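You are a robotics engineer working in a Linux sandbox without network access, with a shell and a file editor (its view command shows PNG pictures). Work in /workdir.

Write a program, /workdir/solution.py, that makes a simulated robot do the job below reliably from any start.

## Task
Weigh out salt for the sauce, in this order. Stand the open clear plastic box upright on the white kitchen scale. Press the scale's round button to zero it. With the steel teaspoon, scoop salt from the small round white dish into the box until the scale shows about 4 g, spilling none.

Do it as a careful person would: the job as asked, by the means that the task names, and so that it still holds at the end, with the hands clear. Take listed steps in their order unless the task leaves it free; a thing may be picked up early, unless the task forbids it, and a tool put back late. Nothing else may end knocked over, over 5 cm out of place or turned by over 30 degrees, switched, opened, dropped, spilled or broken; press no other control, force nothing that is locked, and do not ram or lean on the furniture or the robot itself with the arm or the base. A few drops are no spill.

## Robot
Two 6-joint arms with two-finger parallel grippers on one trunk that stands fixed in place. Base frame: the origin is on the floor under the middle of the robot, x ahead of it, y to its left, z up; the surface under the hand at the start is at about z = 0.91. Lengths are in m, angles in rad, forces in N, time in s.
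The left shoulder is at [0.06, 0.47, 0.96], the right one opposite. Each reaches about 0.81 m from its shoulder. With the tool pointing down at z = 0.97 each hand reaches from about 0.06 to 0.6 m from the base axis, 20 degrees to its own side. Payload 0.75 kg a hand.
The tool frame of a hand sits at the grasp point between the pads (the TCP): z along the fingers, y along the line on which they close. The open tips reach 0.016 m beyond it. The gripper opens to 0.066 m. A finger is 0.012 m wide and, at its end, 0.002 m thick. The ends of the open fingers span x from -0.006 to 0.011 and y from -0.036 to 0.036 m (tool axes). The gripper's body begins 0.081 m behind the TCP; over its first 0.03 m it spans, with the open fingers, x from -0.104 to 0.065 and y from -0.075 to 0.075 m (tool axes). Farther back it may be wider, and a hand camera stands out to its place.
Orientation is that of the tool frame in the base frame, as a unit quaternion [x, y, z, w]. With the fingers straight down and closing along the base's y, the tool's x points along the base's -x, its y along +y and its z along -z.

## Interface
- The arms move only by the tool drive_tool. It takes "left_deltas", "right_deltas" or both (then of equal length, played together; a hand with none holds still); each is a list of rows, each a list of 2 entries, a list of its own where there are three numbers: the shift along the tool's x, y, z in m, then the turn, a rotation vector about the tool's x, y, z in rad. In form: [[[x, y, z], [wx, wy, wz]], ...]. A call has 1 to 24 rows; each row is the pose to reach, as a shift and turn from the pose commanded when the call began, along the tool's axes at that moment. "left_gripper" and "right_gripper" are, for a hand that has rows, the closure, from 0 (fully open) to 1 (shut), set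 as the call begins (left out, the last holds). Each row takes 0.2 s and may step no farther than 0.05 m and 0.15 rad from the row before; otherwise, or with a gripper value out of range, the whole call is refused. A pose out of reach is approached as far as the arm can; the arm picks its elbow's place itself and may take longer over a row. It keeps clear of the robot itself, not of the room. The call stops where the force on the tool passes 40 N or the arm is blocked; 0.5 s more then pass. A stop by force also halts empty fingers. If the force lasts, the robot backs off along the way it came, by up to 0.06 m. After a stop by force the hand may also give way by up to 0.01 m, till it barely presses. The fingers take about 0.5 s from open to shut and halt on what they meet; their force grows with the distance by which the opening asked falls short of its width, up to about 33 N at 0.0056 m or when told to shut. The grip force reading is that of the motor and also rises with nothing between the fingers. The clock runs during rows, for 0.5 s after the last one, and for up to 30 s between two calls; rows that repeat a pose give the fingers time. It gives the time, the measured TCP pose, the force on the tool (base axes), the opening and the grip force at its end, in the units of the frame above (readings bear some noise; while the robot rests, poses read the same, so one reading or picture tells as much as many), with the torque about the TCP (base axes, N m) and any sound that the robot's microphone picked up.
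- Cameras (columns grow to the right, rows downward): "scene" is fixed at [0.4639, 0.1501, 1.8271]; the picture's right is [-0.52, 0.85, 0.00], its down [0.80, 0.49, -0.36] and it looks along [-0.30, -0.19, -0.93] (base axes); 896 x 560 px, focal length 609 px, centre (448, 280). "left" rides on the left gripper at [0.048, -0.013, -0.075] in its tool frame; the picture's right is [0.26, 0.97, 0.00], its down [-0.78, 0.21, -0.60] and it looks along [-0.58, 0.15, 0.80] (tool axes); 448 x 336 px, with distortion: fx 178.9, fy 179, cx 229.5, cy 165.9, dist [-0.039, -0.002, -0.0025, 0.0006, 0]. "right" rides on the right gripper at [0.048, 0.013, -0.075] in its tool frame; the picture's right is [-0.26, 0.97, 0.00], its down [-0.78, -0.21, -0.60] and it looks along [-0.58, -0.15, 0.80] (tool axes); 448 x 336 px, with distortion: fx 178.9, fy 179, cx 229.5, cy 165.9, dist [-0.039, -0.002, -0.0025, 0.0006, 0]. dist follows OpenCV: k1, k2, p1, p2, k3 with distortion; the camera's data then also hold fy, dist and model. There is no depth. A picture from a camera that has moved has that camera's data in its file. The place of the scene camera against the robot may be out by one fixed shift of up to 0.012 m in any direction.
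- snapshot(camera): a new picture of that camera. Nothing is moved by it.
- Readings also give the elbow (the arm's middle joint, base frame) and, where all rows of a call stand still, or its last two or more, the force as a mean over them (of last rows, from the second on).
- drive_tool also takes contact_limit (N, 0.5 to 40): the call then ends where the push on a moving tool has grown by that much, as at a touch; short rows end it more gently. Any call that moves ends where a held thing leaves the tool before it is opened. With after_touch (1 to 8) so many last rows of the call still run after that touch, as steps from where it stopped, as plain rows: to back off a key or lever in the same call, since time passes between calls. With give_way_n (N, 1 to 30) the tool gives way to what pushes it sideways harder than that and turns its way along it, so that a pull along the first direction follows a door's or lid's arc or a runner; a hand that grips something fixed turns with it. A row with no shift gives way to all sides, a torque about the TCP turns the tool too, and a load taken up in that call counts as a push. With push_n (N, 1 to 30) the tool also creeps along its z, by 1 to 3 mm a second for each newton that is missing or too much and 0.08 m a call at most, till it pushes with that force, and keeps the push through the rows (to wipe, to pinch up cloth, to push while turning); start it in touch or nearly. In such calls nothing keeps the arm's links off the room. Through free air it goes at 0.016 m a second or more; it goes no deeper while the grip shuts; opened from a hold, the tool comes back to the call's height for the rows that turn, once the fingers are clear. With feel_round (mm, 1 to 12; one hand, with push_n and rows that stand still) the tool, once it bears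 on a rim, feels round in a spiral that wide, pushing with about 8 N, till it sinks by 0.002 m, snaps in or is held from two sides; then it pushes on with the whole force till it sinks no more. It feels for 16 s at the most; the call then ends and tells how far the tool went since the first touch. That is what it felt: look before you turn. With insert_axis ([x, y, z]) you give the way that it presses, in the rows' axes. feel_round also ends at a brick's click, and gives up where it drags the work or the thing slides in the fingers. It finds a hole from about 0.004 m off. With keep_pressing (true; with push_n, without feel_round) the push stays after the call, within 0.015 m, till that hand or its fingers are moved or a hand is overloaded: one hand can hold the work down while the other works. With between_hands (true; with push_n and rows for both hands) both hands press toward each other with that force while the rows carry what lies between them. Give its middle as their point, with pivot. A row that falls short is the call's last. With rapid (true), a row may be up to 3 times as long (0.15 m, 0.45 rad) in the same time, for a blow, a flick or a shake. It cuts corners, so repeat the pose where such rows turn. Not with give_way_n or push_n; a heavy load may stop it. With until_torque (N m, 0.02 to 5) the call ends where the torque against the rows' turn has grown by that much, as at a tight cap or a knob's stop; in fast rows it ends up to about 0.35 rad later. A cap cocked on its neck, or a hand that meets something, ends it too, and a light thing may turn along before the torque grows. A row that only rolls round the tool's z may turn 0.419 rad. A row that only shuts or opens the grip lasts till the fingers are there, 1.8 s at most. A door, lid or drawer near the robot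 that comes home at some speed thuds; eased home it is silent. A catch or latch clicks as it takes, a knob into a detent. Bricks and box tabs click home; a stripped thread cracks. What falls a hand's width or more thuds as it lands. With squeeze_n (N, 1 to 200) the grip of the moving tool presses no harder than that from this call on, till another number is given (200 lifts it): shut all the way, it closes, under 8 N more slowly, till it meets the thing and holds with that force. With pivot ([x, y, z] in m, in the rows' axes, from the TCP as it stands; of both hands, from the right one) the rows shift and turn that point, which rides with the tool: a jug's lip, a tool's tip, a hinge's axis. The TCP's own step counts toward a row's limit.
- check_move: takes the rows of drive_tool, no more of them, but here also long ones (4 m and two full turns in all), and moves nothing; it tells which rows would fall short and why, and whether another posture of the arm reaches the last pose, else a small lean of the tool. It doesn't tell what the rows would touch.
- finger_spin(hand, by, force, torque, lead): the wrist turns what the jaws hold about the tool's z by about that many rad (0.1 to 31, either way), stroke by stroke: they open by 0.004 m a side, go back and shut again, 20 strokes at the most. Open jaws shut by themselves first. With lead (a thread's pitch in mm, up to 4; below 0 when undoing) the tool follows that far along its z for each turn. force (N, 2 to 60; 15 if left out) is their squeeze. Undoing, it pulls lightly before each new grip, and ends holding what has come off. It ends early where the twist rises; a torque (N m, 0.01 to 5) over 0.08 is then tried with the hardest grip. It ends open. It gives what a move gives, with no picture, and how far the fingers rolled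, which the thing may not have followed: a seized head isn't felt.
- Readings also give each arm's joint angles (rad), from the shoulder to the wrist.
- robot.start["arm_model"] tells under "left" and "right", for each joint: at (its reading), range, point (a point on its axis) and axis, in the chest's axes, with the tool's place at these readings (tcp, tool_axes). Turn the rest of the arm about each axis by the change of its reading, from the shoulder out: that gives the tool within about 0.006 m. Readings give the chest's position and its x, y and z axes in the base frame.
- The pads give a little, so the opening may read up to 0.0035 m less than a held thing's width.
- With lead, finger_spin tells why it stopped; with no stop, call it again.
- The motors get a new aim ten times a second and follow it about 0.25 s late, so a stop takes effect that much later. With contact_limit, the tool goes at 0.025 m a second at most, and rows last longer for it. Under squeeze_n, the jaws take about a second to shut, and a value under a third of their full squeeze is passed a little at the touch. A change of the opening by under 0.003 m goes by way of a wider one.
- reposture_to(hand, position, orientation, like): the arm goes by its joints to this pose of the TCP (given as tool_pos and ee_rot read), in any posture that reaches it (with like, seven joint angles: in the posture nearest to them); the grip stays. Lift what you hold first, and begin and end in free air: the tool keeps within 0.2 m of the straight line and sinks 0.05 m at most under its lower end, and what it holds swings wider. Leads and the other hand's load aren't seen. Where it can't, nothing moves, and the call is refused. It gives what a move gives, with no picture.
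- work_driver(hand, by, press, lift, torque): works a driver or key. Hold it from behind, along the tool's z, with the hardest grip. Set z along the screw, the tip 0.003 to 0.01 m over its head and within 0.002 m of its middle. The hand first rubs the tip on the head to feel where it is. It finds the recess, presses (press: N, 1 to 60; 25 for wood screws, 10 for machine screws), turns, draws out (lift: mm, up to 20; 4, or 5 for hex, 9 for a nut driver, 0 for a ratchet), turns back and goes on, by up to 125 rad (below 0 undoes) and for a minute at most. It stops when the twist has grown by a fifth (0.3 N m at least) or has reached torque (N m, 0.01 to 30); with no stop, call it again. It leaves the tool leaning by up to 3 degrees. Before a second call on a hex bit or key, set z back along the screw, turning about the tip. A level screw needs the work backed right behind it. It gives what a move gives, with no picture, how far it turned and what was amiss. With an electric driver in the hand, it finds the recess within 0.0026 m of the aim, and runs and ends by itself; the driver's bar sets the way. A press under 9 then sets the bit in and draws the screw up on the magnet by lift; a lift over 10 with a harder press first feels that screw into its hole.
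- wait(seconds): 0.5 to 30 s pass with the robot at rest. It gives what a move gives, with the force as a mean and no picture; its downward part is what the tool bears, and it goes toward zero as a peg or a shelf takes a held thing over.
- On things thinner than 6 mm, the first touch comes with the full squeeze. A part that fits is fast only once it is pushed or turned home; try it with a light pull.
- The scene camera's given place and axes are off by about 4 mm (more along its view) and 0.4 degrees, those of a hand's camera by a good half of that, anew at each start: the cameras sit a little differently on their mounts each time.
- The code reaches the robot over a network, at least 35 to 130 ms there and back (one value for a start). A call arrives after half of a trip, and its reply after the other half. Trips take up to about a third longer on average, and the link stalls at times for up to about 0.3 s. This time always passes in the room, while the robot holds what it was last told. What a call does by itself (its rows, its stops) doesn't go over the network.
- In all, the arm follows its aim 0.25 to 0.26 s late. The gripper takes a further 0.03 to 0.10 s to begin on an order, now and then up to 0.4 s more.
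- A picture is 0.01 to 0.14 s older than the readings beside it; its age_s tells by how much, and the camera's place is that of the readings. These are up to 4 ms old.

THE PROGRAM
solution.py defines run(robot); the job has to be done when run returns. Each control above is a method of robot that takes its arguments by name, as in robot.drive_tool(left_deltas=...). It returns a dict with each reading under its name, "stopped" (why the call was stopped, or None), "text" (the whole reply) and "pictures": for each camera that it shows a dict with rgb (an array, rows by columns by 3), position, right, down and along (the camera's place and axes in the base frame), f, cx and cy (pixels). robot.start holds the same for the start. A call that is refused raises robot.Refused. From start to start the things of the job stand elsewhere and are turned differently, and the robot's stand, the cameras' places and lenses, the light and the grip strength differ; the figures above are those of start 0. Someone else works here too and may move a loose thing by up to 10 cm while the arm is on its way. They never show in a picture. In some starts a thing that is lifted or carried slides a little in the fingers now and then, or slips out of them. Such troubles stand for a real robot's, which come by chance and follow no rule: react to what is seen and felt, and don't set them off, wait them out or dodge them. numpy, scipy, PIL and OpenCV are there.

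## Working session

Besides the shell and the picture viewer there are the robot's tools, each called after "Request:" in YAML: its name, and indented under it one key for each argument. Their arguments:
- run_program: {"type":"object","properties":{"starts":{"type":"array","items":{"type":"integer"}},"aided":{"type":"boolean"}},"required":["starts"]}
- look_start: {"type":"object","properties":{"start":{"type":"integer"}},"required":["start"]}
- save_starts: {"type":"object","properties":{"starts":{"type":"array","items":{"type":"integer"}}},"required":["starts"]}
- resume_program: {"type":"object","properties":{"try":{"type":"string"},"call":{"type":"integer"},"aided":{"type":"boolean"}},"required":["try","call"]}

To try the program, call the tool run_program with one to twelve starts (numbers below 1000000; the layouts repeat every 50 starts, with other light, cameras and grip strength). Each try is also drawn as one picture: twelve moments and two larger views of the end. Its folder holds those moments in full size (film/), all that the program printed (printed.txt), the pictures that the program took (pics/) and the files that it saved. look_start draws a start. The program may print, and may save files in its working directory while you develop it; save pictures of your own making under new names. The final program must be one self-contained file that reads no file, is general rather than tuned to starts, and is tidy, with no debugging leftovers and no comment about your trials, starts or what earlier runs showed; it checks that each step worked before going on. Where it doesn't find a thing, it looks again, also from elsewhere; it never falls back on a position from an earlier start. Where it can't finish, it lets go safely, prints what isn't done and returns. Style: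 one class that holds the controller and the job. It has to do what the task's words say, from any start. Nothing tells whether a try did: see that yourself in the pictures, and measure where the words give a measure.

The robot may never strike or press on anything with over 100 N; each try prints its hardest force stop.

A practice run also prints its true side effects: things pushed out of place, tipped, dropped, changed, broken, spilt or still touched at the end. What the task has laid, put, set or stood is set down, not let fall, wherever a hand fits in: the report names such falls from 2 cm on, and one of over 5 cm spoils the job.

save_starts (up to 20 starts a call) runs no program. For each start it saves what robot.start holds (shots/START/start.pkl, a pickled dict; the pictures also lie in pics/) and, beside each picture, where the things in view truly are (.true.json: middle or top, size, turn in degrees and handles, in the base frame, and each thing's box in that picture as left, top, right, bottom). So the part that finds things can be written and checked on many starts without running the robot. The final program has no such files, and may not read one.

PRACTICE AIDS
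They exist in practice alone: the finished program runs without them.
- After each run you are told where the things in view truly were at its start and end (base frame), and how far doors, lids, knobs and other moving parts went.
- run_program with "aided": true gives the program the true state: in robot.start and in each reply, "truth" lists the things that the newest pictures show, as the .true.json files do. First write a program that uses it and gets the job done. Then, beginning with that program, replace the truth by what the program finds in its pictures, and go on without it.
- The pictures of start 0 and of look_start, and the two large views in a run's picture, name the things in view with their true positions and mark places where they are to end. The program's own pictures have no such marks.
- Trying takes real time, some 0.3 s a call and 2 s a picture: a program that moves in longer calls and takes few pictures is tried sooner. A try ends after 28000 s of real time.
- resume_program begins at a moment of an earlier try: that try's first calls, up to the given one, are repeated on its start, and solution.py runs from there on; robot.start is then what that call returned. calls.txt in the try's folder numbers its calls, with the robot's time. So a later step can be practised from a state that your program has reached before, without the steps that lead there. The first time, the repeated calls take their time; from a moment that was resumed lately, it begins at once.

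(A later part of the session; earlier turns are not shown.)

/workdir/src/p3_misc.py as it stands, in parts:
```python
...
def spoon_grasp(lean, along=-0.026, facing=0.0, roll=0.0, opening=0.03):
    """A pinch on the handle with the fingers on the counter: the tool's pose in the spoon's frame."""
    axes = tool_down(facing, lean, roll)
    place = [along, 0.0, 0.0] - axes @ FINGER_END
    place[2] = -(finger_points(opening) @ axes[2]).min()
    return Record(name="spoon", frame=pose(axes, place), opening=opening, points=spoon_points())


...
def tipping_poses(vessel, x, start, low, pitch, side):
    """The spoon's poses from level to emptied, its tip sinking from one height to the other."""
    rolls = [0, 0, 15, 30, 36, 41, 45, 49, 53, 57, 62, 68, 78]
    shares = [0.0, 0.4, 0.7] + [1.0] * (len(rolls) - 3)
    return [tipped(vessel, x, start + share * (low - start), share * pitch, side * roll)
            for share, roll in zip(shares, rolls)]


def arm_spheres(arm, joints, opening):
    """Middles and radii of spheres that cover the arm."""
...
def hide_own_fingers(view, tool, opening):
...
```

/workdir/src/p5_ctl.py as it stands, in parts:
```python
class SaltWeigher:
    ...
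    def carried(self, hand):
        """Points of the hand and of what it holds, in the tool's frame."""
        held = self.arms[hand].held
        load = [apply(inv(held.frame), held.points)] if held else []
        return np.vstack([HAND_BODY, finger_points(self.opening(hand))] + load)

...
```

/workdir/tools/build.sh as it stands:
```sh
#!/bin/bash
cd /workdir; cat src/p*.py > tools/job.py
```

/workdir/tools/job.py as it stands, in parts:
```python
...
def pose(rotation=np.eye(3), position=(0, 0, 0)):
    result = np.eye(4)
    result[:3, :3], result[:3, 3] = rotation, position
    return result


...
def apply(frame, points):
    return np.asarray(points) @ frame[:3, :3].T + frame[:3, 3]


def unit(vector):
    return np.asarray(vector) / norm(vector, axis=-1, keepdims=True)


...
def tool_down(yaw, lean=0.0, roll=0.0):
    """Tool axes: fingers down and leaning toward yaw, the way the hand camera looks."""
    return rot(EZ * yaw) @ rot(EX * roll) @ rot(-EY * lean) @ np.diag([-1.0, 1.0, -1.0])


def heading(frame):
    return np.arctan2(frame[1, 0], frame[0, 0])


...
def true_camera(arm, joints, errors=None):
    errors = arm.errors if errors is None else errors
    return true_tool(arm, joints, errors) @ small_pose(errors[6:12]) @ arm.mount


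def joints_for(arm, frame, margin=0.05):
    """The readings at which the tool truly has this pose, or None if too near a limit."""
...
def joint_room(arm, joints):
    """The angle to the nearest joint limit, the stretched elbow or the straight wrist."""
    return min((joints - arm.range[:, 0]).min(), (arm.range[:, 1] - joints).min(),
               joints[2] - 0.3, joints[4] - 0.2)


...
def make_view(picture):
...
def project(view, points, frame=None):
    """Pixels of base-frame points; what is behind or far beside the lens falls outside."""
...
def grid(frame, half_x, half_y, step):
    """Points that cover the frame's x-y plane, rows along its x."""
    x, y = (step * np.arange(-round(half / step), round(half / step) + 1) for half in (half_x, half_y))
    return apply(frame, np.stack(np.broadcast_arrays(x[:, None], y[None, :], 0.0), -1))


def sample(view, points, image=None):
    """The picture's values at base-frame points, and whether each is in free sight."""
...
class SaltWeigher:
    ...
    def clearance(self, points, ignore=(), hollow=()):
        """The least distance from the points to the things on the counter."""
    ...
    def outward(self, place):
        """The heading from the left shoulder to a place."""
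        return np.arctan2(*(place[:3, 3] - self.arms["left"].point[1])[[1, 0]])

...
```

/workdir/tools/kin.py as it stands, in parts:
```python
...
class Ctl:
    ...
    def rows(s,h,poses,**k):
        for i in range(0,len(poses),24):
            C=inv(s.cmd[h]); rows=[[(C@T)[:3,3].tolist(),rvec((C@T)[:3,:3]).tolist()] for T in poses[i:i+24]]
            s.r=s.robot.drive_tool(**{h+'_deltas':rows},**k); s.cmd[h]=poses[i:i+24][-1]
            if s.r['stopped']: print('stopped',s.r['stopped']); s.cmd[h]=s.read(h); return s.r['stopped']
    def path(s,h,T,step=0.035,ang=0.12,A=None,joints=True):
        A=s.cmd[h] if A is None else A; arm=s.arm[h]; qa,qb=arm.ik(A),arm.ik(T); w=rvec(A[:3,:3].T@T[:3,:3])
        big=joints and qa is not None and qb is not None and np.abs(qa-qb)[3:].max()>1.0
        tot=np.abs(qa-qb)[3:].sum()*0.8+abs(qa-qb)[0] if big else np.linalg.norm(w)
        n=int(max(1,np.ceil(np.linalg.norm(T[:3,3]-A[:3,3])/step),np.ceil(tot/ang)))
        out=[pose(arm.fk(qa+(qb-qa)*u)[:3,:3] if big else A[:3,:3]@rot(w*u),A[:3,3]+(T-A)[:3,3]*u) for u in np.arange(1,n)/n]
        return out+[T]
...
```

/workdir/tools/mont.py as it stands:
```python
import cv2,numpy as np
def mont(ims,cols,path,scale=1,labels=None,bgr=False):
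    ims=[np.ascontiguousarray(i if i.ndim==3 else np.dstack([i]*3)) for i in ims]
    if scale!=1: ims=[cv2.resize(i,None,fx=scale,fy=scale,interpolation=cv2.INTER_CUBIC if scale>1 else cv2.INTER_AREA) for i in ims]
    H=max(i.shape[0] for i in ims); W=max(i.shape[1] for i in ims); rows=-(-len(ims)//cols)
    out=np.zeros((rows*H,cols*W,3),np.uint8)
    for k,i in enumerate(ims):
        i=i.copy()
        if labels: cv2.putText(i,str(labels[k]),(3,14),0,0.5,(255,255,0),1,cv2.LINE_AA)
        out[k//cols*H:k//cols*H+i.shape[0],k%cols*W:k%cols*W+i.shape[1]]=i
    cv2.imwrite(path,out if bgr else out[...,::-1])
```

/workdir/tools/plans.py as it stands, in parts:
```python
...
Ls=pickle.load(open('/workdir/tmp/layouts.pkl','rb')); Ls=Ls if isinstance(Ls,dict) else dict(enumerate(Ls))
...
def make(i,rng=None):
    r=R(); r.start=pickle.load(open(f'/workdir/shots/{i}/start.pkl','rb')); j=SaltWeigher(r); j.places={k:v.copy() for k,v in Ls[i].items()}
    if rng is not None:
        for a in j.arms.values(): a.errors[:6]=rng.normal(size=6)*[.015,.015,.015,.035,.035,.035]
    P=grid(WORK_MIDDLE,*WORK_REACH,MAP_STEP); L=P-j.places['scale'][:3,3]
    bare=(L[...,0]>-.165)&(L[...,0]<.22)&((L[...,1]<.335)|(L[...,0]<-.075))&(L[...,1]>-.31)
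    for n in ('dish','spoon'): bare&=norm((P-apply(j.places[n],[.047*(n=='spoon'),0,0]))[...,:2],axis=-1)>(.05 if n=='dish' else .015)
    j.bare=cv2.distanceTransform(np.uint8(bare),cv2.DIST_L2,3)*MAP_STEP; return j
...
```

```bash
cd /workdir && cat src/p6_plan.py src/p7_job.py
```

```text
    # ------------------------------------------------------------ planning

    def clearance(self, points, ignore=(), hollow=()):
        """The least distance from the points to the things on the counter."""
        least = 1.0
        held = [arm.held.name for arm in self.arms.values() if arm.held]
        for name, frame in self.places.items():
            if name not in ignore and name not in held:
                shape, local = SHAPES[name], apply(inv(frame), points)
                side = outline_distance(local, shape)
                if name in hollow:
                    side = np.maximum(side, -side - shape.wall)
                least = min(least, np.maximum(side, local[:, 2] - shape.height).min())
        return least

    def room(self, hand, frames, opening, handled=()):
        """How comfortable the worst of these tool poses is: 1 at best, below 0 if it can't be taken."""
        room, fingers = 1.0, finger_points(opening)
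        for frame in frames:
            joints = joints_for(self.arms[hand], frame)
            if joints is None:
                return -1.0
            body = apply(frame, HAND_BODY)
            clear = min(self.clearance(body), body[:, 2].min() - COUNTER,
                        self.clearance(apply(frame, fingers), ignore=handled))
            room = min(room, (joint_room(self.arms[hand], joints) - 0.05) / 0.3, (clear - 0.003) / 0.012)
            if room < 0:
                break
        return room

    def grasp_room(self, hand, place, grasp):
        frame = place @ grasp.frame
        return self.room(hand, [frame, moved(frame, EZ * 0.05)], grasp.opening, [grasp.name])

    def outward(self, place):
        """The heading from the left shoulder to a place."""
        return np.arctan2(*(place[:3, 3] - self.arms["left"].point[1])[[1, 0]])

    @staticmethod
    def box_grasps():
        """Pinches on the box's walls, each with its cost."""
        shape, points = SHAPES["box"], box_points()
        spots = [([along, shape.half_y - 0.007], 0.0, abs(along) * 8) for along in (0, -0.03, 0.03)]
        spots.append(([shape.half_x - 0.007, 0.0], -np.pi / 2, 0.6))
        for half_turn, (spot, wall, cost), facing, lean in product(
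                (0.0, np.pi), spots, (0.0, np.pi), (0.0, 0.25, 0.5, -0.25)):
            axes = rot(EZ * wall) @ rot(-EX * 0.11) @ tool_down(facing, lean)
            frame = pose(rot(EZ * half_turn)) @ pose(axes, [*spot, shape.height - 0.034] - axes @ FINGER_END)
            yield Record(name="box", frame=frame, opening=BOX_OPENING, points=points), cost + 0.3 * abs(lean)

    def plan_box(self):
        """The best grasp on the box, and the box's pose on the pan in the scale's frame."""
        plans, arm, box = [], self.arms["right"], self.places["box"]
        for grasp, cost in self.box_grasps():
            room = self.grasp_room("right", box, grasp)
            for turn in (np.pi / 2, -np.pi / 2) if room > 0 else ():
                seat = pose(rot(EZ * turn), PAN)
                goal = self.places["scale"] @ seat
                first, last = (joints_for(arm, moved(place @ grasp.frame, EZ * 0.05)) for place in (box, goal))
                swing = abs(wrap(heading(goal) - heading(box)))
                if last is not None and abs(last[5] - first[5]) < swing + 1.6:
                    worth = min(room, (joint_room(arm, last) - 0.05) / 0.3) - cost - 0.15 * swing
                    plans.append((worth, grasp, seat))
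        return best_of(plans, "no grasp on the box reaches the scale")

    def spoon_room(self, poses, grasp):
        return self.room("left", [spoon @ grasp.frame for spoon in poses], 0.007, ["spoon"])

    def plan_scoop(self, grasp):
        """The dish's frame turned along the best stroke, and the steepest pitch that the arm reaches."""
        plans, dish = [], self.places["dish"]
        for aside, steepest in product((0.45, 0.3, 0.65, 0.9), (40, 36, 32, 29)):
            frame = pose(rot(EZ * (self.outward(dish) - aside)), dish[:3, 3])
            poses = stroke_poses(frame, 0.015, steepest)[::3] + [tipped(frame, 0.015, CARRY_HEIGHT, 0)]
            room = self.spoon_room(poses, grasp)
            if room > 0:
                plans.append((min(room, 0.6) + 0.03 * steepest - 0.1 * aside, frame, steepest))
        return best_of(plans, "the spoon doesn't reach into the dish")

    def plan_tipping(self, name, grasp):
        """The spoon's poses for emptying it into the box or the dish."""
        plans, vessel = [], self.places[name]
        spots, low = ((0.0, -0.02), 0.038) if name == "box" else ((0.012,), 0.044)
        for aside, x, pitch, side in product((0.45, 0.3, 0.65), spots, (32, 25), (1, -1)):
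            frame = pose(rot(EZ * (self.outward(vessel) - aside)), vessel[:3, 3])
            poses = tipping_poses(frame, x, SHAPES[name].height + 0.024, low, pitch, side)
            steel = np.vstack([apply(spoon, grasp.points) for spoon in poses])
            room = min(self.spoon_room(poses, grasp), self.clearance(steel, ["spoon"], [name]) / 0.008 - 0.3)
            if room > 0:
                plans.append((min(room, 0.7) + 0.01 * pitch + 3 * x - 0.1 * aside + 0.1 * side, poses))
        return best_of(plans, f"the spoon can't be emptied into the {name}")[0]

    def dosing_grasps(self):
        """Leaning grasps with which the spoon reaches into both the dish and the box, with their worth."""
        grasps = []
        for lean in (45, 49, 40):
            grasp = spoon_grasp(np.radians(lean))
            try:
                self.plan_tipping("box", grasp)
                self.plan_tipping("dish", grasp)
                grasps.append((0.05 * self.plan_scoop(grasp)[1] - 0.02 * abs(lean - 45), lean))
            except RuntimeError:
                pass
        return [(worth - 20 * (0.03 - opening), spoon_grasp(np.radians(lean), opening=opening))
                for worth, lean in grasps for opening in (0.03, 0.02)]

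    @staticmethod
    def turning_grasps():
        """Steep pinches on the spoon's neck, for laying it elsewhere, each with its cost."""
        for along, facing, lean, roll, opening in product(
                (-0.012, -0.03, 0.008), (0.0, np.pi), (0.0, 0.3, 0.6), (0.0, 0.2, -0.2, 0.4, -0.4), (0.03, 0.018)):
            if opening / 2 * abs(roll) + 0.003 < np.interp(along, HANDLE[:, 0], HANDLE[:, 2]):
                cost = 0.3 * lean + 1.2 * abs(roll) + 10 * abs(along + 0.012) + 15 * (0.03 - opening)
                yield spoon_grasp(lean, along, facing, roll, opening), cost

    def plan_turn(self, goals):
        """Of the goals, each with its worth, the best to which the spoon can be moved, and the grasp."""
        starts = [(self.grasp_room("left", self.places["spoon"], grasp), cost, grasp)
                  for grasp, cost in self.turning_grasps()]
        starts = sorted((start for start in starts if start[0] > 0), key=lambda start: start[1] - start[0])
        plans = []
        for (worth, goal), (room, cost, grasp) in product(goals, starts[:200 // len(goals)]):
            room = min(room, self.grasp_room("left", goal, grasp))
            if room > 0:
                plans.append((worth + room - cost, goal, grasp))
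        return best_of(plans, "no grasp moves the spoon to where it is needed")

    def resting_places(self, grasp, near):
        """Bare places for the spoon that the grasp reaches, with their worth, best first."""
        places = []
        for x, y, aside in product(np.arange(0.28, 0.6, 0.03), np.arange(0.08, 0.36, 0.03), (-0.6, 0.6, -1.0, 1.0)):
            place = pose(position=[x, y, COUNTER])
            place[:3, :3] = rot(EZ * (self.outward(place) + aside))
            points = apply(place, grasp.points)
            cells = np.round((points[:, :2] - WORK_MIDDLE[:2, 3] + WORK_REACH) / MAP_STEP).astype(int)
            margin = min(self.bare[tuple(np.clip(cells, 0, np.array(self.bare.shape) - 1).T)].min(),
                         self.clearance(points, ["spoon"]))
            room = min(margin / 0.025, self.grasp_room("left", place, grasp)) if margin > 0.008 else -1
            if room > 0:
                distance, angle = gap_between(place, near)
                places.append((room - 2 * distance - 0.1 * angle, place))
        return sorted(places, key=lambda pair: -pair[0])[:10]

    # ------------------------------------------------------------ handling

    def take(self, hand, grasp):
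        """Grasp a thing and lift it a little."""
        name, arm = grasp.name, self.arms[hand]
        frame = self.places[name] @ grasp.frame
        over = 0.048 if name == "box" else 0.025
        self.travel(hand, self.raised(hand, frame, COUNTER + SHAPES[name].height + 0.04), opening=grasp.opening)
        self.glide(hand, moved(frame, EZ * over))
        self.settle(hand, moved(frame, EZ * over))
        if not self.unmoved(name, hand, "scene"):
            raise RuntimeError(f"the {name} was moved")
        self.glide(hand, moved(frame, EZ * 0.004), speed=0.04)
        self.settle(hand, moved(frame, EZ * 0.004))
        self.glide(hand, moved(frame, -EZ * 0.002), speed=0.02, free=False)
        self.grip(hand, 0.0, rows=6)
        arm.held = grasp
        self.check_hold(hand)
        self.rise(hand, 0.05)
        self.check_hold(hand)
        grasp.width = self.opening(hand)

    def check_hold(self, hand):
        arm = self.arms[hand]
        if not 0.0015 < self.opening(hand) < 0.012:
            name, arm.held = arm.held.name, None
            raise RuntimeError(f"the {name} isn't between the fingers")

    def set_down(self, hand, place):
        """Lower the held thing onto a place, let go and draw back."""
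        arm = self.arms[hand]
        grasp, frame = arm.held, place @ arm.held.frame
        self.glide(hand, moved(frame, EZ * 0.015), speed=0.06)
        self.settle(hand, moved(frame, EZ * 0.015), tolerance=0.002)
        self.glide(hand, frame, speed=0.02, free=False)
        if self.tool(hand)[2, 3] > frame[2, 3] + 0.002:
            self.follow(hand, [moved(frame, -EZ * 0.002)], free=False)
        self.grip(hand, grasp.opening)
        arm.held, self.places[grasp.name] = None, place
        self.rise(hand, 0.06)

    def lay_spoon(self, place):
        frame = place @ self.arms["left"].held.frame
        self.travel("left", moved(frame, EZ * 0.04), height=COUNTER + 0.045)
        self.check_hold("left")
        self.set_down("left", place)

    def keep_trying(self, step):
        """Run a step until it reports success; after a setback, get clear and begin it anew."""
        trouble = "it didn't work"
        for _ in range(TRIES):
            try:
                if step():
                    return
            except (RuntimeError, self.robot.Refused) as setback:
                trouble = str(setback)
                print("Trying again:", trouble)
                self.get_clear()
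        raise RuntimeError(trouble)

    def get_clear(self):
        """Free the hands that hold nothing from whatever they are close to."""
        for hand, arm in self.arms.items():
            if not arm.held and self.tool(hand)[2, 3] < SAFE_HEIGHT:
                if self.opening(hand) < 0.015:
                    self.grip(hand, 0.02)
                self.rise(hand, 0.07)

    # ------------------------------------------------------------- the job

    def move_box(self):
        """Stand the box on the pan; True once it is seen and weighed there."""
        self.find("scale", "right")
        self.models["box"].backdrop = self.places["scale"]
        self.find("box", "right")
        grasp, seat = self.plan_box()
        self.take("right", grasp)
        goal = self.places["scale"] @ seat
        self.glide("right", moved(goal @ grasp.frame, EZ * 0.032), speed=0.08, spin=0.5)
        self.check_hold("right")
        self.unmoved("scale", "right", "scene")
        self.set_down("right", goal)
        self.find("box", "right")
        return self.grams() > 20

    def press_button(self):
        """Press the round button; True once the display shows zero."""
        axes = self.places["scale"][:3, :3] @ tool_down(0.5, 0.1)
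        frame = pose(axes, apply(self.places["scale"], BUTTON) - axes @ FINGER_END)
        self.travel("right", moved(frame, EZ * 0.03), height=COUNTER + 0.05, opening=0.0)
        self.settle("right", moved(frame, EZ * 0.03))
        if not self.unmoved("scale", "right", "scene"):
            self.find("scale", "right")
            return False
        self.glide("right", moved(frame, EZ * 0.005), speed=0.04)
        self.settle("right", moved(frame, EZ * 0.005))
        for depth in (0.002, 0.004, 0.006, 0.008):
            self.glide("right", moved(frame, -EZ * depth), speed=0.02, free=False)
            if "click" in self.reply["text"]:
                break
        self.rise("right", 0.04)
        self.robot.wait(seconds=1.0)
        return self.grams() == 0

    def fetch_spoon(self):
        """Take the spoon with a leaning grasp; where it lies badly for that, turn it first."""
        self.find("spoon", "left")
        grasps = self.dosing_grasps()
        if not grasps:
            raise LookupError("no grasp lets the spoon reach both the dish and the box")
        rooms = [(self.grasp_room("left", self.places["spoon"], grasp), worth, grasp) for worth, grasp in grasps]
        direct = [(min(room, 0.5) + worth, grasp) for room, worth, grasp in rooms if room > 0.1]
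        place = self.places["spoon"]
        if direct:
            goal, (grasp,) = None, best_of(direct, "")
        else:
            goal, grasp = self.plan_turn(self.resting_places(best_of(grasps, "")[0], place))
        self.take("left", grasp)
        if self.spoon_home is None:
            self.spoon_home = place
        if goal is not None:
            self.lay_spoon(goal)
        return goal is None

    def hover(self, spoon):
        """Carry the spoon level and gently to a pose above the rims."""
        frame = self.arms["left"].held.frame
        start, goal = (moved(place, EZ * max(0.0, COUNTER + CARRY_HEIGHT - apply(place, SPOON_TIP)[2]))
                       for place in (self.tool("left") @ inv(frame), spoon))
        self.glide("left", start @ frame, goal @ frame, spoon @ frame, speed=0.06, spin=0.3)
        self.check_hold("left")

    def scoop(self, depth):
        """Fill the spoon and shake off, over the dish, what might fall on the way."""
        frame = self.arms["left"].held.frame
        dish, steepest = self.plan_scoop(self.arms["left"].held)
        path = [spoon @ frame for spoon in stroke_poses(dish, depth, steepest)]
        self.travel("left", tipped(dish, 0.005, CARRY_HEIGHT, 15) @ frame, height=SAFE_HEIGHT - 0.01)
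        self.look("left")
        self.glide("left", tipped(dish, 0.003, 0.062, 28) @ frame, speed=0.06)
        if not self.unmoved("dish", "left", "right", "scene"):
            raise RuntimeError("the dish was moved")
        self.glide("left", path[0], speed=0.04)
        self.settle("left", path[0])
        self.follow("left", path[1:], free=False)
        self.glide("left", *(tipped(dish, 0.016, 0.058, pitch, roll) @ frame
                             for pitch, roll in ((-3, 0), (0, 12), (0, -12), (8, 0), (0, 0))), speed=0.03, spin=0.5)
        self.check_hold("left")

    def pour(self):
        """Tip the spoon into the box bit by bit till the display shows enough; the reading."""
        grasp = self.arms["left"].held
        poses = self.plan_tipping("box", grasp)
        self.hover(poses[0])
        for count, spoon in enumerate(poses[1:], 1):
            self.glide("left", spoon @ grasp.frame, speed=0.03, spin=0.25)
            if count >= 3:
                self.robot.wait(seconds=0.5)
                grams = self.grams()
                if grams >= TARGET_GRAMS:
                    break
        self.follow("left", [spoon @ grasp.frame for spoon in np.repeat(poses[count::-1], 2, 0)])
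        if count < len(poses) - 1:
            poses = self.plan_tipping("dish", grasp)
            self.hover(poses[0])
            self.follow("left", [spoon @ grasp.frame for spoon in np.repeat(poses + poses[::-1], 2, 0)])
        return self.grams()

    def weigh_salt(self):
        self.find("dish", "left")
        self.keep_trying(self.fetch_spoon)
        grams, idle = self.grams(), 0
        for _ in range(12):
            if grams >= TARGET_GRAMS:
                return True
            depth = {1: 0.0115, 2: 0.014}.get(TARGET_GRAMS - grams, 0.016) + 0.001 * idle
            self.scoop(min(depth, 0.018))
            before, grams = grams, self.pour()
            idle = idle + 1 if grams == before else 0
            print("grams", grams)
        raise LookupError("the spoon brings too little salt")

    def return_spoon(self):
        """Lay the spoon where it was taken from; True once it is seen there."""
        home, held = self.spoon_home, self.arms["left"].held
        self.park("right")
        if held:
            direct = self.grasp_room("left", home, held) > 0
            self.lay_spoon(home if direct else best_of(self.resting_places(held, home), "no place for the spoon")[0])
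        self.find("spoon", "left")
        distance, angle = gap_between(self.places["spoon"], home)
        if distance < 0.025 and angle < 0.26:
            return True
        goal, grasp = self.plan_turn([(0.0, home)])
        self.take("left", grasp)
        self.lay_spoon(goal)
        return False

    def run(self):
        self.survey()
        self.keep_trying(self.move_box)
        self.keep_trying(self.press_button)
        self.keep_trying(self.weigh_salt)
        self.keep_trying(self.return_spoon)
        for hand in HANDS:
            self.park(hand)
```

```bash
cd /workdir && cat tools/dev.py tools/plans.py tools/dry.py tools/show.py solution.py
```

```text
"""development helpers: logging proxy, checkpoints"""
import pickle, numpy as np, copy, os
import job as J
from job import *
class Proxy:
    def __init__(s,robot,n0=0):
        s._r=robot; s.start=robot.start; s.Refused=robot.Refused; s.n=n0; s.log=[]; s.truth={}; s._t(robot.start)
    def _t(s,r):
        for t in r.get('truth') or []: s.truth[t['name']]=t
    def __getattr__(s,name):
        f=getattr(s._r,name)
        def g(**k):
            s.n+=1; r=f(**k); s._t(r)
            s.log.append((s.n,name,{a:b for a,b in k.items() if 'deltas' not in a},{a:b for a,b in r.items() if a not in('pictures','text')}))
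            return r
        return g
def pack(v):
    v=copy.copy(v); v.rgb=v.rgb.astype(np.uint8); v.free=(v.free>0.5)
    for k in list(vars(v)):
        if k not in('rgb','free') and isinstance(getattr(v,k),np.ndarray) and getattr(v,k).size>5000: delattr(v,k)
    return v
def unpack(v):
    v=copy.copy(v); v.rgb=v.rgb.astype(np.float32); v.free=v.free.astype(np.float32); return v
class Dev(J.SaltWeigher):
    def __init__(s,robot,ck=None):
        if ck is None:
            super().__init__(Proxy(robot))
        else:
            n,truth,d=pickle.load(open(ck,'rb')); s.__dict__.update(d); s.robot=Proxy(robot,n); s.robot.truth={**truth,**s.robot.truth}
        s.views=[]; s.tag=''
    def look(s,camera):
        v=super().look(camera); p=pack(v); p.tag=s.tag; p.n=s.robot.n; p.truth=copy.deepcopy(s.robot.truth)
        p.tools={h:s.tool(h) for h in HANDS}; p.gaps={h:s.opening(h) for h in HANDS}; p.live=v; s.views.append(p); return v
    def ck(s,name):
        pickle.dump((s.robot.n,s.robot.truth,{k:v for k,v in s.__dict__.items() if k not in('robot','views')}),open(f'ck_{name}.pkl','wb')); print('ck',name,s.robot.n)
    def save(s):
        for p in s.views:
            if hasattr(p,'live'): p.frame=p.live.frame; del p.live
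        pickle.dump(dict(views=s.views,log=s.robot.log,arms=s.arms,scene_errors=s.scene_errors),open('log.pkl','wb'))
    def T(s,name):
        t=s.robot.truth[name]; return pose(attitude(np.radians(t.get('yaw',0))),[*t['centre'][:2],COUNTER])
def load(run):
    d=pickle.load(open(f'/workdir/runs/{run}/log.pkl','rb')); d['views']=[unpack(v) for v in d['views']]; return d
def section(v,origin,ex,ey,xr,yr,step=0.00025,tick=0.01,gamma=0.7):
    "metric picture of a plane; ex to the right, ey up"
    x=np.arange(xr[0],xr[1],step); y=np.arange(yr[1],yr[0],-step)
    P=np.asarray(origin)+x[None,:,None]*np.asarray(ex)+y[:,None,None]*np.asarray(ey)
    im=cv2.remap(v.rgb,project(v,P).astype(np.float32),None,cv2.INTER_CUBIC)
    im=(255*(im.clip(0,255)/255)**gamma).astype(np.uint8)
    if tick:
        for a in np.arange(np.ceil(xr[0]/tick),xr[1]/tick):
            for b in np.arange(np.ceil(yr[0]/tick),yr[1]/tick):
                cv2.circle(im,(int(round((a*tick-xr[0])/step)),int(round((yr[1]-b*tick)/step))),2 if a==0 or b==0 else 1,(255,0,0) if a==0 or b==0 else (0,255,0),-1)
    return im
def tp(v,name):
    t=v.truth[name]; return pose(attitude(np.radians(t.get('yaw',0))),[*t['centre'][:2],COUNTER])
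def truth_places(j):
    return dict(box=j.T('food box'),scale=j.T('kitchen scale')@pose(rot(EZ*np.pi/2)),dish=j.T('salt dish'),spoon=j.T('teaspoon'))
def tr(j,n):
    t=j.robot.truth[n]; return (t.get('centre'),t.get('yaw'),t.get('tilt'),t.get('foot_top_z'))
def st(j,h): return 'gap %.4f f %.0f F %s'%(j.opening(h),j.reply[h+'_grasp_force'],j.reply[h+'_ft_force'])
import sys,glob,time; sys.path.insert(0,'/workdir/tools')
from dev import *
Ls=pickle.load(open('/workdir/tmp/layouts.pkl','rb')); Ls=Ls if isinstance(Ls,dict) else dict(enumerate(Ls))
class R: pass
def make(i,rng=None):
    r=R(); r.start=pickle.load(open(f'/workdir/shots/{i}/start.pkl','rb')); j=SaltWeigher(r); j.places={k:v.copy() for k,v in Ls[i].items()}
    if rng is not None:
        for a in j.arms.values(): a.errors[:6]=rng.normal(size=6)*[.015,.015,.015,.035,.035,.035]
    P=grid(WORK_MIDDLE,*WORK_REACH,MAP_STEP); L=P-j.places['scale'][:3,3]
    bare=(L[...,0]>-.165)&(L[...,0]<.22)&((L[...,1]<.335)|(L[...,0]<-.075))&(L[...,1]>-.31)
    for n in ('dish','spoon'): bare&=norm((P-apply(j.places[n],[.047*(n=='spoon'),0,0]))[...,:2],axis=-1)>(.05 if n=='dish' else .015)
    j.bare=cv2.distanceTransform(np.uint8(bare),cv2.DIST_L2,3)*MAP_STEP; return j
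def desc(g):
    z=g.frame[:3,2]; e=apply(g.frame,FINGER_END); return 'al%.0f ln%.0f rl%.0f op%.0f'%(e[0]*1000,np.degrees(np.arcsin(z[0])),np.degrees(np.arcsin(z[1])),g.opening*1000)
if __name__=='__main__':
  rng=np.random.default_rng(int(sys.argv[1]))
  for i in Ls:
    j=make(i,rng); t=time.time(); out='%2d'%i
    try:
        g,seat=j.plan_box(); out+=' box %.1f'%j.grasp_room('right',j.places['box'],g); j.places['box']=j.places['scale']@seat
        G=j.dosing_grasps(); out+=' G%d'%(len(G)//2)
        direct=[(min(r,.5)+w,g) for w,g in G for r in [j.grasp_room('left',j.places['spoon'],g)] if r>.1]
        g=best_of(direct or G,'no grasp')[0]; out+=' '+desc(g)
        if not direct:
            goal,t_=j.plan_turn(j.resting_places(g,j.places['spoon'])); out+=' TURN %s %.1f d%.2f a%.0f'%(desc(t_),j.grasp_room('left',j.places['spoon'],t_),*np.multiply(gap_between(goal,j.places['spoon']),[1,57]))
        F,steep=j.plan_scoop(g); P=j.plan_tipping('box',g); out+=' steep %d pour h%.2f p%.0f s%d room %.1f'%(steep,heading(P[0]),np.degrees(-np.arcsin(P[-1][2,0])),np.sign(P[-1][2,1]),j.spoon_room(P,g))
        gaps=[]
        for W in j.display_poses():
            B=arm_spheres(j.arms['right'],joints_for(j.arms['right'],W,0),.066); m=1
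            for p in P[::3]+stroke_poses(F,.015,steep)[::9]+[tipped(F,.005,CARRY_HEIGHT,15)]:
                q=joints_for(j.arms['left'],p@g.frame,-.05)
                if q is None: m=-1; continue
                A=arm_spheres(j.arms['left'],q,.007); m=min(m,(norm(A[:,None,:3]-B[None,:,:3],axis=-1)-A[:,None,3]-B[None,:,3]).min())
            gaps.append('%.0f'%(m*1000))
        out+=' arms '+' '.join(gaps)
    except RuntimeError as e: out+=' !!! '+str(e)
    print(out,'%.0fs'%(time.time()-t))
import sys,pickle,os,runpy,copy; sys.path.insert(0,'/workdir/tools')
import dev
from dev import *
class Fake:
    class Refused(Exception): pass
    def __init__(s,i):
        s.start=pickle.load(open(f'/workdir/shots/{i}/start.pkl','rb')); s.j=None
        import json; th={}
        for c in ['scene','left','right']:
            for t in json.load(open(f'/workdir/shots/{i}/pics/000_{c}.true.json'))['things']: th.setdefault(t['name'],t)
        s.th=list(th.values())
    def rep(s):
        r=dict(s.j.reply); r['stopped']=None; r['pictures']={}; r['truth']=[]; return r
    def drive_tool(s,**k):
        r=s.rep()
        for h in HANDS:
            if h+'_deltas' in k:
                a=s.j.arms[h]; last=np.eye(4)
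                for d,w in k[h+'_deltas']:
                    T=pose(rot(w),d); g=gap_between(last,T); assert g[0]<=.05 and g[1]<=.15; last=T
                T=a.command@last; q=inverse(a,T)
                if q is not None: T=forward(a,q+a.lag.mean(0))
                r[h+'_tool_pos']=T[:3,3].tolist(); r[h+'_ee_rot']=Rotation.from_matrix(T[:3,:3]).as_quat().tolist()
                if h+'_gripper' in k: r[h+'_finger_gap']=max(.0065,.066*(1-k[h+'_gripper']))
        return r
    def wait(s,**k): return s.rep()
    def snapshot(s,camera):
        p=dict(s.start['pictures'][camera])
        if camera!='scene':
            T=s.j.read_pose(camera)@s.j.arms[camera].mount; p.update(position=T[:3,3],right=T[:3,0],down=T[:3,1],along=T[:3,2])
        return dict(pictures={camera:p},truth=[],text='')
f=Fake(int(sys.argv[1])); init=Dev.__init__
def init2(s,*a,**k): init(s,*a,**k); f.j=s; s.locate=lambda v:False; s.ck=lambda n:None; s.robot.truth.update({t["name"]:t for t in f.th}); s.survey=lambda:[s.park(h) for h in HANDS]; s.save=lambda:None
Dev.__init__=init2
runpy.run_path('/workdir/solution.py')['run'](f)
import sys; sys.path.insert(0,'/workdir/tools')
from dev import *
from mont import *
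d=load(sys.argv[1]); V=d['views']
sel=eval(sys.argv[2]) if len(sys.argv)>2 else range(len(V))
cols=int(sys.argv[3]) if len(sys.argv)>3 else 4
sc=float(sys.argv[4]) if len(sys.argv)>4 else 1
def g(v):
    im=(255*(v.rgb/255)**0.7).astype(np.uint8)
    return cv2.resize(im,(448,280),interpolation=cv2.INTER_AREA) if v.camera=='scene' else im
sel=[i for i in sel if i<len(V)]
mont([g(V[i]) for i in sel],cols,'/workdir/tmp/a.png',sc,labels=[f'{i} {V[i].camera} {V[i].tag}' for i in sel]); print(len(V))
import sys,time; sys.path.insert(0,'/workdir/tools')
from dev import *
def run(robot):
    j=Dev(robot)
    try:
        j.tag='survey'; j.survey(); j.places=truth_places(j); j.ck('survey')
        for h,names in (('right',['box','scale']),('left',['dish','spoon'])):
            for name in names:
                j.tag=name
                F=j.viewpoints(h,truth_places(j)[name][:3,3]+EZ*SHAPES[name].height,0.2)
                A=F[0]; B=max(F[:12],key=lambda f:gap_between(f,A)[1])
                for f in (A,B):
                    j.travel(h,f,height=1.05); j.look(h)
            j.look('scene')
            j.park(h)
    finally: j.save()
```

```bash
cd /workdir && sed -i 's/- 0.1 \* aside + 0.1 \* side, poses))/- 0.1 * aside - 0.5 * side, poses))/' src/p6_plan.py && tools/build.sh && python3 tools/plans.py 1
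```

```text
 0 box 1.0 G3 al-26 ln40 rl0 op30 steep 40 pour h-1.25 p32 s-1 room 1.0 arms -15 6 28 2s
 1 box 1.0 G3 al-26 ln45 rl0 op30 steep 40 pour h-1.25 p32 s-1 room 1.0 arms -16 5 30 2s
 2 box 1.0 G3 al-26 ln45 rl0 op30 steep 40 pour h-1.25 p32 s-1 room 1.0 arms -16 5 30 2s
 3 box 1.0 G3 al-26 ln45 rl0 op30 TURN al-12 ln-34 rl-9 op30 0.9 d0.13 a48 steep 40 pour h-1.13 p25 s-1 room 0.4 arms -8 3 41 3s
 4 box 1.0 G3 al-26 ln45 rl0 op30 steep 40 pour h-1.25 p32 s-1 room 1.0 arms -16 5 30 2s
 5 box 1.0 G3 al-26 ln40 rl0 op30 steep 40 pour h-1.25 p32 s-1 room 1.0 arms -15 6 28 2s
 6 box 1.0 G3 al-26 ln45 rl0 op30 TURN al-12 ln-0 rl-11 op30 1.0 d0.11 a113 steep 40 pour h-1.25 p32 s-1 room 1.0 arms -16 5 30 3s
 7 box 0.9 G3 al-26 ln40 rl0 op30 steep 40 pour h-1.20 p32 s-1 room 1.0 arms -17 3 26 2s
 8 box 1.0 G3 al-26 ln45 rl0 op30 TURN al-12 ln-17 rl0 op18 1.0 d0.09 a151 steep 40 pour h-1.19 p32 s-1 room 0.5 arms -18 2 27 2s
 9 box 1.0 G3 al-26 ln40 rl0 op30 steep 40 pour h-1.25 p32 s-1 room 1.0 arms -15 5 28 2s
10 box 1.0 G3 al-26 ln40 rl0 op30 steep 40 pour h-1.25 p32 s-1 room 1.0 arms -15 6 28 2s
11 box 1.0 G3 al-26 ln40 rl0 op30 steep 40 pour h-1.25 p32 s-1 room 1.0 arms -15 6 28 2s
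12 box 1.0 G3 al-26 ln45 rl0 op30 TURN al-12 ln0 rl0 op30 1.0 d0.06 a46 steep 40 pour h-1.25 p32 s-1 room 1.0 arms -16 5 30 3s
13 box 1.0 G3 al-26 ln45 rl0 op30 steep 40 pour h-1.29 p25 s-1 room 0.6 arms 1 16 49 3s
14 box 1.0 G3 al-26 ln40 rl0 op30 steep 40 pour h-1.25 p32 s-1 room 1.0 arms -15 5 28 3s
15 box 1.0 G3 al-26 ln45 rl0 op30 steep 40 pour h-1.29 p25 s-1 room 0.6 arms 0 16 49 3s
16 box 1.0 G3 al-26 ln45 rl0 op30 TURN al-12 ln-17 rl11 op30 1.0 d0.11 a85 steep 40 pour h-1.20 p32 s-1 room 1.0 arms -18 3 28 4s
17 box 1.0 G3 al-26 ln49 rl0 op30 steep 40 pour h-1.23 p25 s-1 room 0.6 arms -1 12 50 2s
18 box 1.0 G3 al-26 ln45 rl0 op30 TURN al-12 ln0 rl0 op30 1.0 d0.02 a128 steep 40 pour h-1.13 p25 s-1 room 0.5 arms -8 3 41 3s
19 box 1.0 G3 al-26 ln45 rl0 op30 steep 40 pour h-1.25 p32 s-1 room 1.0 arms -16 5 30 3s
20 box 1.0 G3 al-26 ln45 rl0 op30 TURN al-12 ln0 rl0 op30 1.0 d0.03 a43 steep 40 pour h-1.20 p32 s-1 room 1.0 arms -18 3 28 4s
21 box 1.0 G3 al-26 ln45 rl0 op30 steep 40 pour h-1.13 p32 s-1 room 1.0 arms -19 -1 25 3s
22 box 1.0 G3 al-26 ln45 rl0 op30 steep 40 pour h-1.20 p32 s-1 room 1.0 arms -17 3 28 4s
23 box 1.0 G3 al-26 ln45 rl0 op30 TURN al-12 ln0 rl0 op30 1.0 d0.05 a24 steep 40 pour h-1.25 p32 s-1 room 1.0 arms -16 5 30 5s
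24 box 1.0 G3 al-26 ln45 rl0 op30 steep 40 pour h-1.29 p25 s-1 room 0.6 arms 0 16 49 3s
25 box 1.0 G3 al-26 ln45 rl0 op30 steep 40 pour h-1.23 p32 s1 room 1.0 arms -34 -34 -29 3s
26 box 1.0 G3 al-26 ln40 rl0 op30 steep 40 pour h-1.13 p32 s-1 room 1.0 arms -19 -3 24 3s
27 box 1.0 G3 al-26 ln40 rl0 op30 steep 40 pour h-1.25 p32 s-1 room 1.0 arms -15 5 28 3s
28 box 1.0 G3 al-26 ln45 rl0 op30 TURN al-12 ln0 rl0 op30 1.0 d0.04 a109 steep 40 pour h-1.29 p25 s-1 room 0.6 arms 0 16 49 3s
29 box 1.0 G3 al-26 ln45 rl0 op30 TURN al-12 ln0 rl0 op30 1.0 d0.06 a87 steep 40 pour h-1.13 p25 s-1 room 0.4 arms -8 3 41 3s
30 box 1.0 G3 al-26 ln45 rl0 op30 TURN al-12 ln0 rl0 op30 1.0 d0.05 a170 steep 40 pour h-1.25 p32 s-1 room 1.0 arms -16 5 30 4s
31 box 1.0 G3 al-26 ln45 rl0 op30 steep 40 pour h-1.23 p32 s1 room 1.0 arms -34 -34 -29 3s
32 box 1.0 G3 al-26 ln40 rl0 op30 steep 40 pour h-1.25 p32 s-1 room 1.0 arms -15 6 28 3s
33 box 1.0 G3 al-26 ln45 rl0 op30 steep 40 pour h-1.25 p32 s-1 room 1.0 arms -16 5 30 3s
34 box 1.0 G3 al-26 ln45 rl0 op30 steep 40 pour h-1.25 p32 s-1 room 1.0 arms -16 5 30 3s
```

```bash
cd /workdir && cat > tools/t5.py <<'E'
import sys; sys.path.insert(0,'/workdir/tools')
from plans import *
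from scipy.spatial import cKDTree
seen={}
for i in Ls: seen.setdefault(tuple(np.round(Ls[i]['scale'][:2,3],2)),i)
print(seen,[round(heading(Ls[i]['scale']),2) for i in seen.values()])
cases=[]
for i in seen.values():
    j=make(i); j.places['box']=j.places['scale']@pose(rot(EZ*np.pi/2),PAN); S={1:[],-1:[]}
    for lean in (40,45,49):
      g=spoon_grasp(np.radians(lean))
      for aside,x,pitch,side in product((.45,.3,.65),(0,),(32,25),(1,-1)):
        fr=pose(rot(EZ*(j.outward(j.places['box'])-aside)),j.places['box'][:3,3])
        for p in tipping_poses(fr,x,.085,.038,pitch,side)[::3]:
            q=joints_for(j.arms['left'],p@g.frame,-.05)
            if q is not None: S[side].append(arm_spheres(j.arms['left'],q,.007))
    cases.append((j,{s:[(r,cKDTree(A[A[:,3]==r,:3])) for r in np.unique(A[:,3])] for s in S for A in [np.vstack(S[s])]}))
def ev(yaw,lean,x,y,z):
    res=[]
    for j,S in cases:
        W=j.places['scale']@pose(tool_down(yaw,lean),[x,y,z]); a=j.arms['right']; q=joints_for(a,W,0)
        if q is None: return None
        B=arm_spheres(a,q,.066); cl=[min((t.query(B[:,:3])[0]-r-B[:,3]).min() for r,t in S[s]) for s in (-1,1)]
        v=make_view(j.reply['pictures']['right']); v.frame=true_camera(a,q); hide_own_fingers(v,W,.066)
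        G=grid(j.places['scale']@pose(position=DISPLAY),.014,.032,.002); vis=sample(v,G)[1].mean()
        D=apply(j.places['scale'],DISPLAY+np.array([[0,0,0],[.001,0,0],[0,.001,0]])); p=project(v,D); r=norm(p[1:]-p[0],axis=1)
        ray=unit(D[0]-v.frame[:3,3]); res.append([*np.multiply(cl,1000),vis*100,*r*100,np.degrees(np.arccos(-ray[2])),joint_room(a,q)*100,1000*j.clearance(apply(W,j.carried('right')))])
    return np.min(res,0)
print('cl-1 cl+1 vis rx ry ang room clear')
for p in [(1.2,.1,-.095,-.045,.115)]+DISPLAY_POSES: print(p,ev(*p).round())
out=[]
for p in product((0,.5,1.0,1.57,2.1,2.6),(-.2,0,.2,.4),(-.09,-.12,-.15),(-.03,-.06,-.09),(.05,.08,.12)):
    r=ev(*p)
    if r is not None and r[2]==100 and r[0]>5 and r[7]>20 and r[6]>10 and r[5]>15: out.append((min(r[3:5]),p,r))
for s,p,r in sorted(out,key=lambda t:-t[0])[:25]: print(p,r.round())
print()
for s,p,r in sorted([o for o in out if o[2][1]>-8],key=lambda t:-t[0])[:12]: print(p,r.round())
E
time python3 tools/t5.py
```

```text
{(np.float64(0.4), np.float64(-0.03)): 0, (np.float64(0.5), np.float64(-0.03)): 3, (np.float64(0.4), np.float64(0.02)): 7, (np.float64(0.45), np.float64(-0.03)): 8, (np.float64(0.4), np.float64(-0.08)): 13, (np.float64(0.45), np.float64(-0.08)): 17, (np.float64(0.45), np.float64(0.02)): 21} [np.float64(0.0), np.float64(0.0), np.float64(0.0), np.float64(0.0), np.float64(0.0), np.float64(0.0), np.float64(0.0)]
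cl-1 cl+1 vis rx ry ang room clear
(1.2, 0.1, -0.095, -0.045, 0.115) [-35. -37. 100.  93.  83.  31.  50.  33.]
(1.0, 0.25, -0.1, -0.04, 0.122) [-20. -36. 100.  94.  86.  33.  73.  40.]
(0.6, 0.3, -0.125, -0.03, 0.122) [ -3. -36. 100.  83.  89.  36.  79.  64.]
(1.3, 0.45, -0.09, -0.075, 0.122) [ 24. -33. 100.  89.  66.  44.  81.  30.]
(0, 0.4, -0.09, -0.09, 0.08) [ 47. -34. 100. 160. 162.  44.  86.  44.]
(0, 0.2, -0.09, -0.09, 0.08) [ 30. -35. 100. 148. 151.  38.  80.  45.]
(0, 0.4, -0.09, -0.06, 0.08) [ 19. -35. 100. 144. 158.  38.  77.  44.]
(0, 0.2, -0.09, -0.09, 0.12) [ 25. -35. 100. 127. 124.  31.  68.  53.]
(2.1, 0.4, -0.15, -0.03, 0.08) [ 22. -35. 100. 151. 112.  43.  77.  44.]
(2.1, 0.4, -0.15, -0.03, 0.12) [ 18. -44. 100. 129. 111.  35.  72.  63.]
(2.6, 0.4, -0.15, -0.06, 0.08) [ 31. -35. 100. 190. 108.  44.  60.  44.]
(0, 0.4, -0.12, -0.09, 0.12) [ 49. -34. 100. 107. 117.  41.  84.  84.]
(2.6, 0.2, -0.15, -0.06, 0.08) [ 24. -34. 100. 166. 105.  39.  65.  45.]
(2.6, 0.4, -0.15, -0.06, 0.12) [ 24. -35. 100. 161. 105.  35.  47.  64.]
(2.6, 0, -0.15, -0.06, 0.08) [ 23. -35. 100. 145. 103.  36.  65.  47.]
(2.1, 0.2, -0.15, -0.03, 0.12) [  9. -59. 100. 114. 101.  31.  61.  64.]
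(0, 0.4, -0.12, -0.06, 0.12) [ 19. -35. 100. 100. 113.  37.  78.  84.]
(0.5, 0.4, -0.09, -0.06, 0.12) [  6. -34. 100. 114.  98.  36.  87.  46.]
(2.6, 0.2, -0.15, -0.06, 0.12) [ 22. -36. 100. 136.  97.  32.  52.  71.]
(1.0, -0.2, -0.12, -0.09, 0.05) [  7. -64. 100. 106.  95.  47.  47.  23.]
(2.6, 0.4, -0.12, -0.06, 0.08) [ 16. -35. 100. 149.  94.  44.  52.  32.]
(1.57, 0.4, -0.15, -0.03, 0.12) [ 21. -41. 100.  93.  93.  40.  88.  64.]
(2.6, 0.4, -0.12, -0.06, 0.12) [ 10. -35. 100. 131.  93.  36.  39.  52.]
(1.57, 0.4, -0.12, -0.03, 0.12) [ 15. -37. 100.  99.  93.  36.  83.  45.]
(2.6, 0, -0.15, -0.06, 0.12) [ 22. -35. 100. 117.  90.  29.  51.  76.]
(0.5, 0.4, -0.09, -0.09, 0.12) [ 29. -34. 100. 111.  88.  41.  84.  63.]
(2.6, 0.2, -0.12, -0.06, 0.12) [ 10. -35. 100. 116.  88.  32.  45.  52.]
(2.6, 0.4, -0.15, -0.09, 0.12) [ 50. -35. 100. 143.  84.  42.  50.  64.]
(2.6, 0.2, -0.15, -0.09, 0.08) [ 52. -35. 100. 147.  84.  47.  69.  45.]

real	1m0.478s
user	1m0.394s
sys	0m0.199s
```

```bash
cd /workdir && cat > tools/t6.py <<'E'
import sys; sys.path.insert(0,'/workdir/tools')
from plans import *
rng=np.random.default_rng(0)
for sx,sy in ((.5,-.03),(.45,-.08),(.5,-.08)):
  for lean in (40,45,49):
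    g=spoon_grasp(np.radians(lean)); rows={}
    for k in range(20):
        j=make(3,np.random.default_rng(k)); j.places['scale'][:2,3]=sx,sy; j.places['box']=j.places['scale']@pose(rot(EZ*np.pi/2),PAN)
        for aside,x,pitch in product((.15,.3,.45,.65),(0,-.02),(32,25,18)):
            fr=pose(rot(EZ*(j.outward(j.places['box'])-aside)),j.places['box'][:3,3])
            P=tipping_poses(fr,x,.085,.038,pitch,-1); r=[]
            for p in P:
                q=joints_for(j.arms['left'],p@g.frame,-9); r.append(-1 if q is None else joint_room(j.arms['left'],q))
            steel=np.vstack([apply(spoon, g.points) for spoon in P])
            rows.setdefault((aside,x,pitch),[]).append((min(r),min(r[:-1]),j.clearance(steel,['spoon'],['box'])))
    best=sorted(rows,key=lambda k:-np.mean([r[0] for r in rows[k]]))[:3]
    print(sx,sy,lean,' | '.join('%s %.2f/%.2f %.2f c%.0f'%(k,np.mean(rows[k],0)[0],np.min(rows[k],0)[0],np.min(rows[k],0)[1],1000*np.mean(rows[k],0)[2]) for k in best))
E
time python3 tools/t6.py
```

```text
0.5 -0.03 40 (0.15, 0, 18) 0.50/0.46 0.46 c-1 | (0.15, -0.02, 18) 0.49/0.44 0.44 c-3 | (0.15, -0.02, 25) 0.47/0.44 0.44 c-0
0.5 -0.03 45 (0.3, -0.02, 18) 0.47/0.42 0.42 c-4 | (0.3, -0.02, 25) 0.44/0.41 0.41 c2 | (0.3, 0, 18) 0.43/0.39 0.40 c-1
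0.5 -0.03 49 (0.3, 0, 18) 0.41/0.35 0.35 c-1 | (0.3, -0.02, 25) 0.40/0.34 0.34 c2 | (0.3, -0.02, 18) 0.40/0.34 0.34 c-4
0.45 -0.08 40 (0.15, -0.02, 18) 0.50/0.45 0.45 c-4 | (0.15, 0, 18) 0.48/0.44 0.45 c-1 | (0.15, -0.02, 25) 0.40/0.37 0.37 c2
0.45 -0.08 45 (0.3, -0.02, 18) 0.46/0.43 0.43 c-4 | (0.3, 0, 18) 0.40/0.36 0.37 c-1 | (0.15, 0, 18) 0.40/0.34 0.34 c-1
0.45 -0.08 49 (0.3, 0, 18) 0.41/0.36 0.36 c-1 | (0.3, -0.02, 18) 0.41/0.35 0.35 c-4 | (0.3, -0.02, 25) 0.41/0.35 0.35 c2
0.5 -0.08 40 (0.15, -0.02, 18) 0.42/0.39 0.40 c-2 | (0.15, 0, 18) 0.12/0.09 0.09 c-1 | (0.15, 0, 32) -1.00/-1.00 -1.00 c10
0.5 -0.08 45 (0.15, 0, 18) 0.42/0.39 0.39 c-1 | (0.15, -0.02, 18) 0.42/0.36 0.36 c-2 | (0.3, -0.02, 18) 0.32/0.29 0.29 c-4
0.5 -0.08 49 (0.3, -0.02, 18) 0.40/0.37 0.38 c-4 | (0.15, 0, 18) 0.34/0.28 0.28 c-1 | (0.3, 0, 18) 0.31/0.29 0.29 c-1
real	0m21.186s
user	0m20.671s
sys	0m0.696s
```

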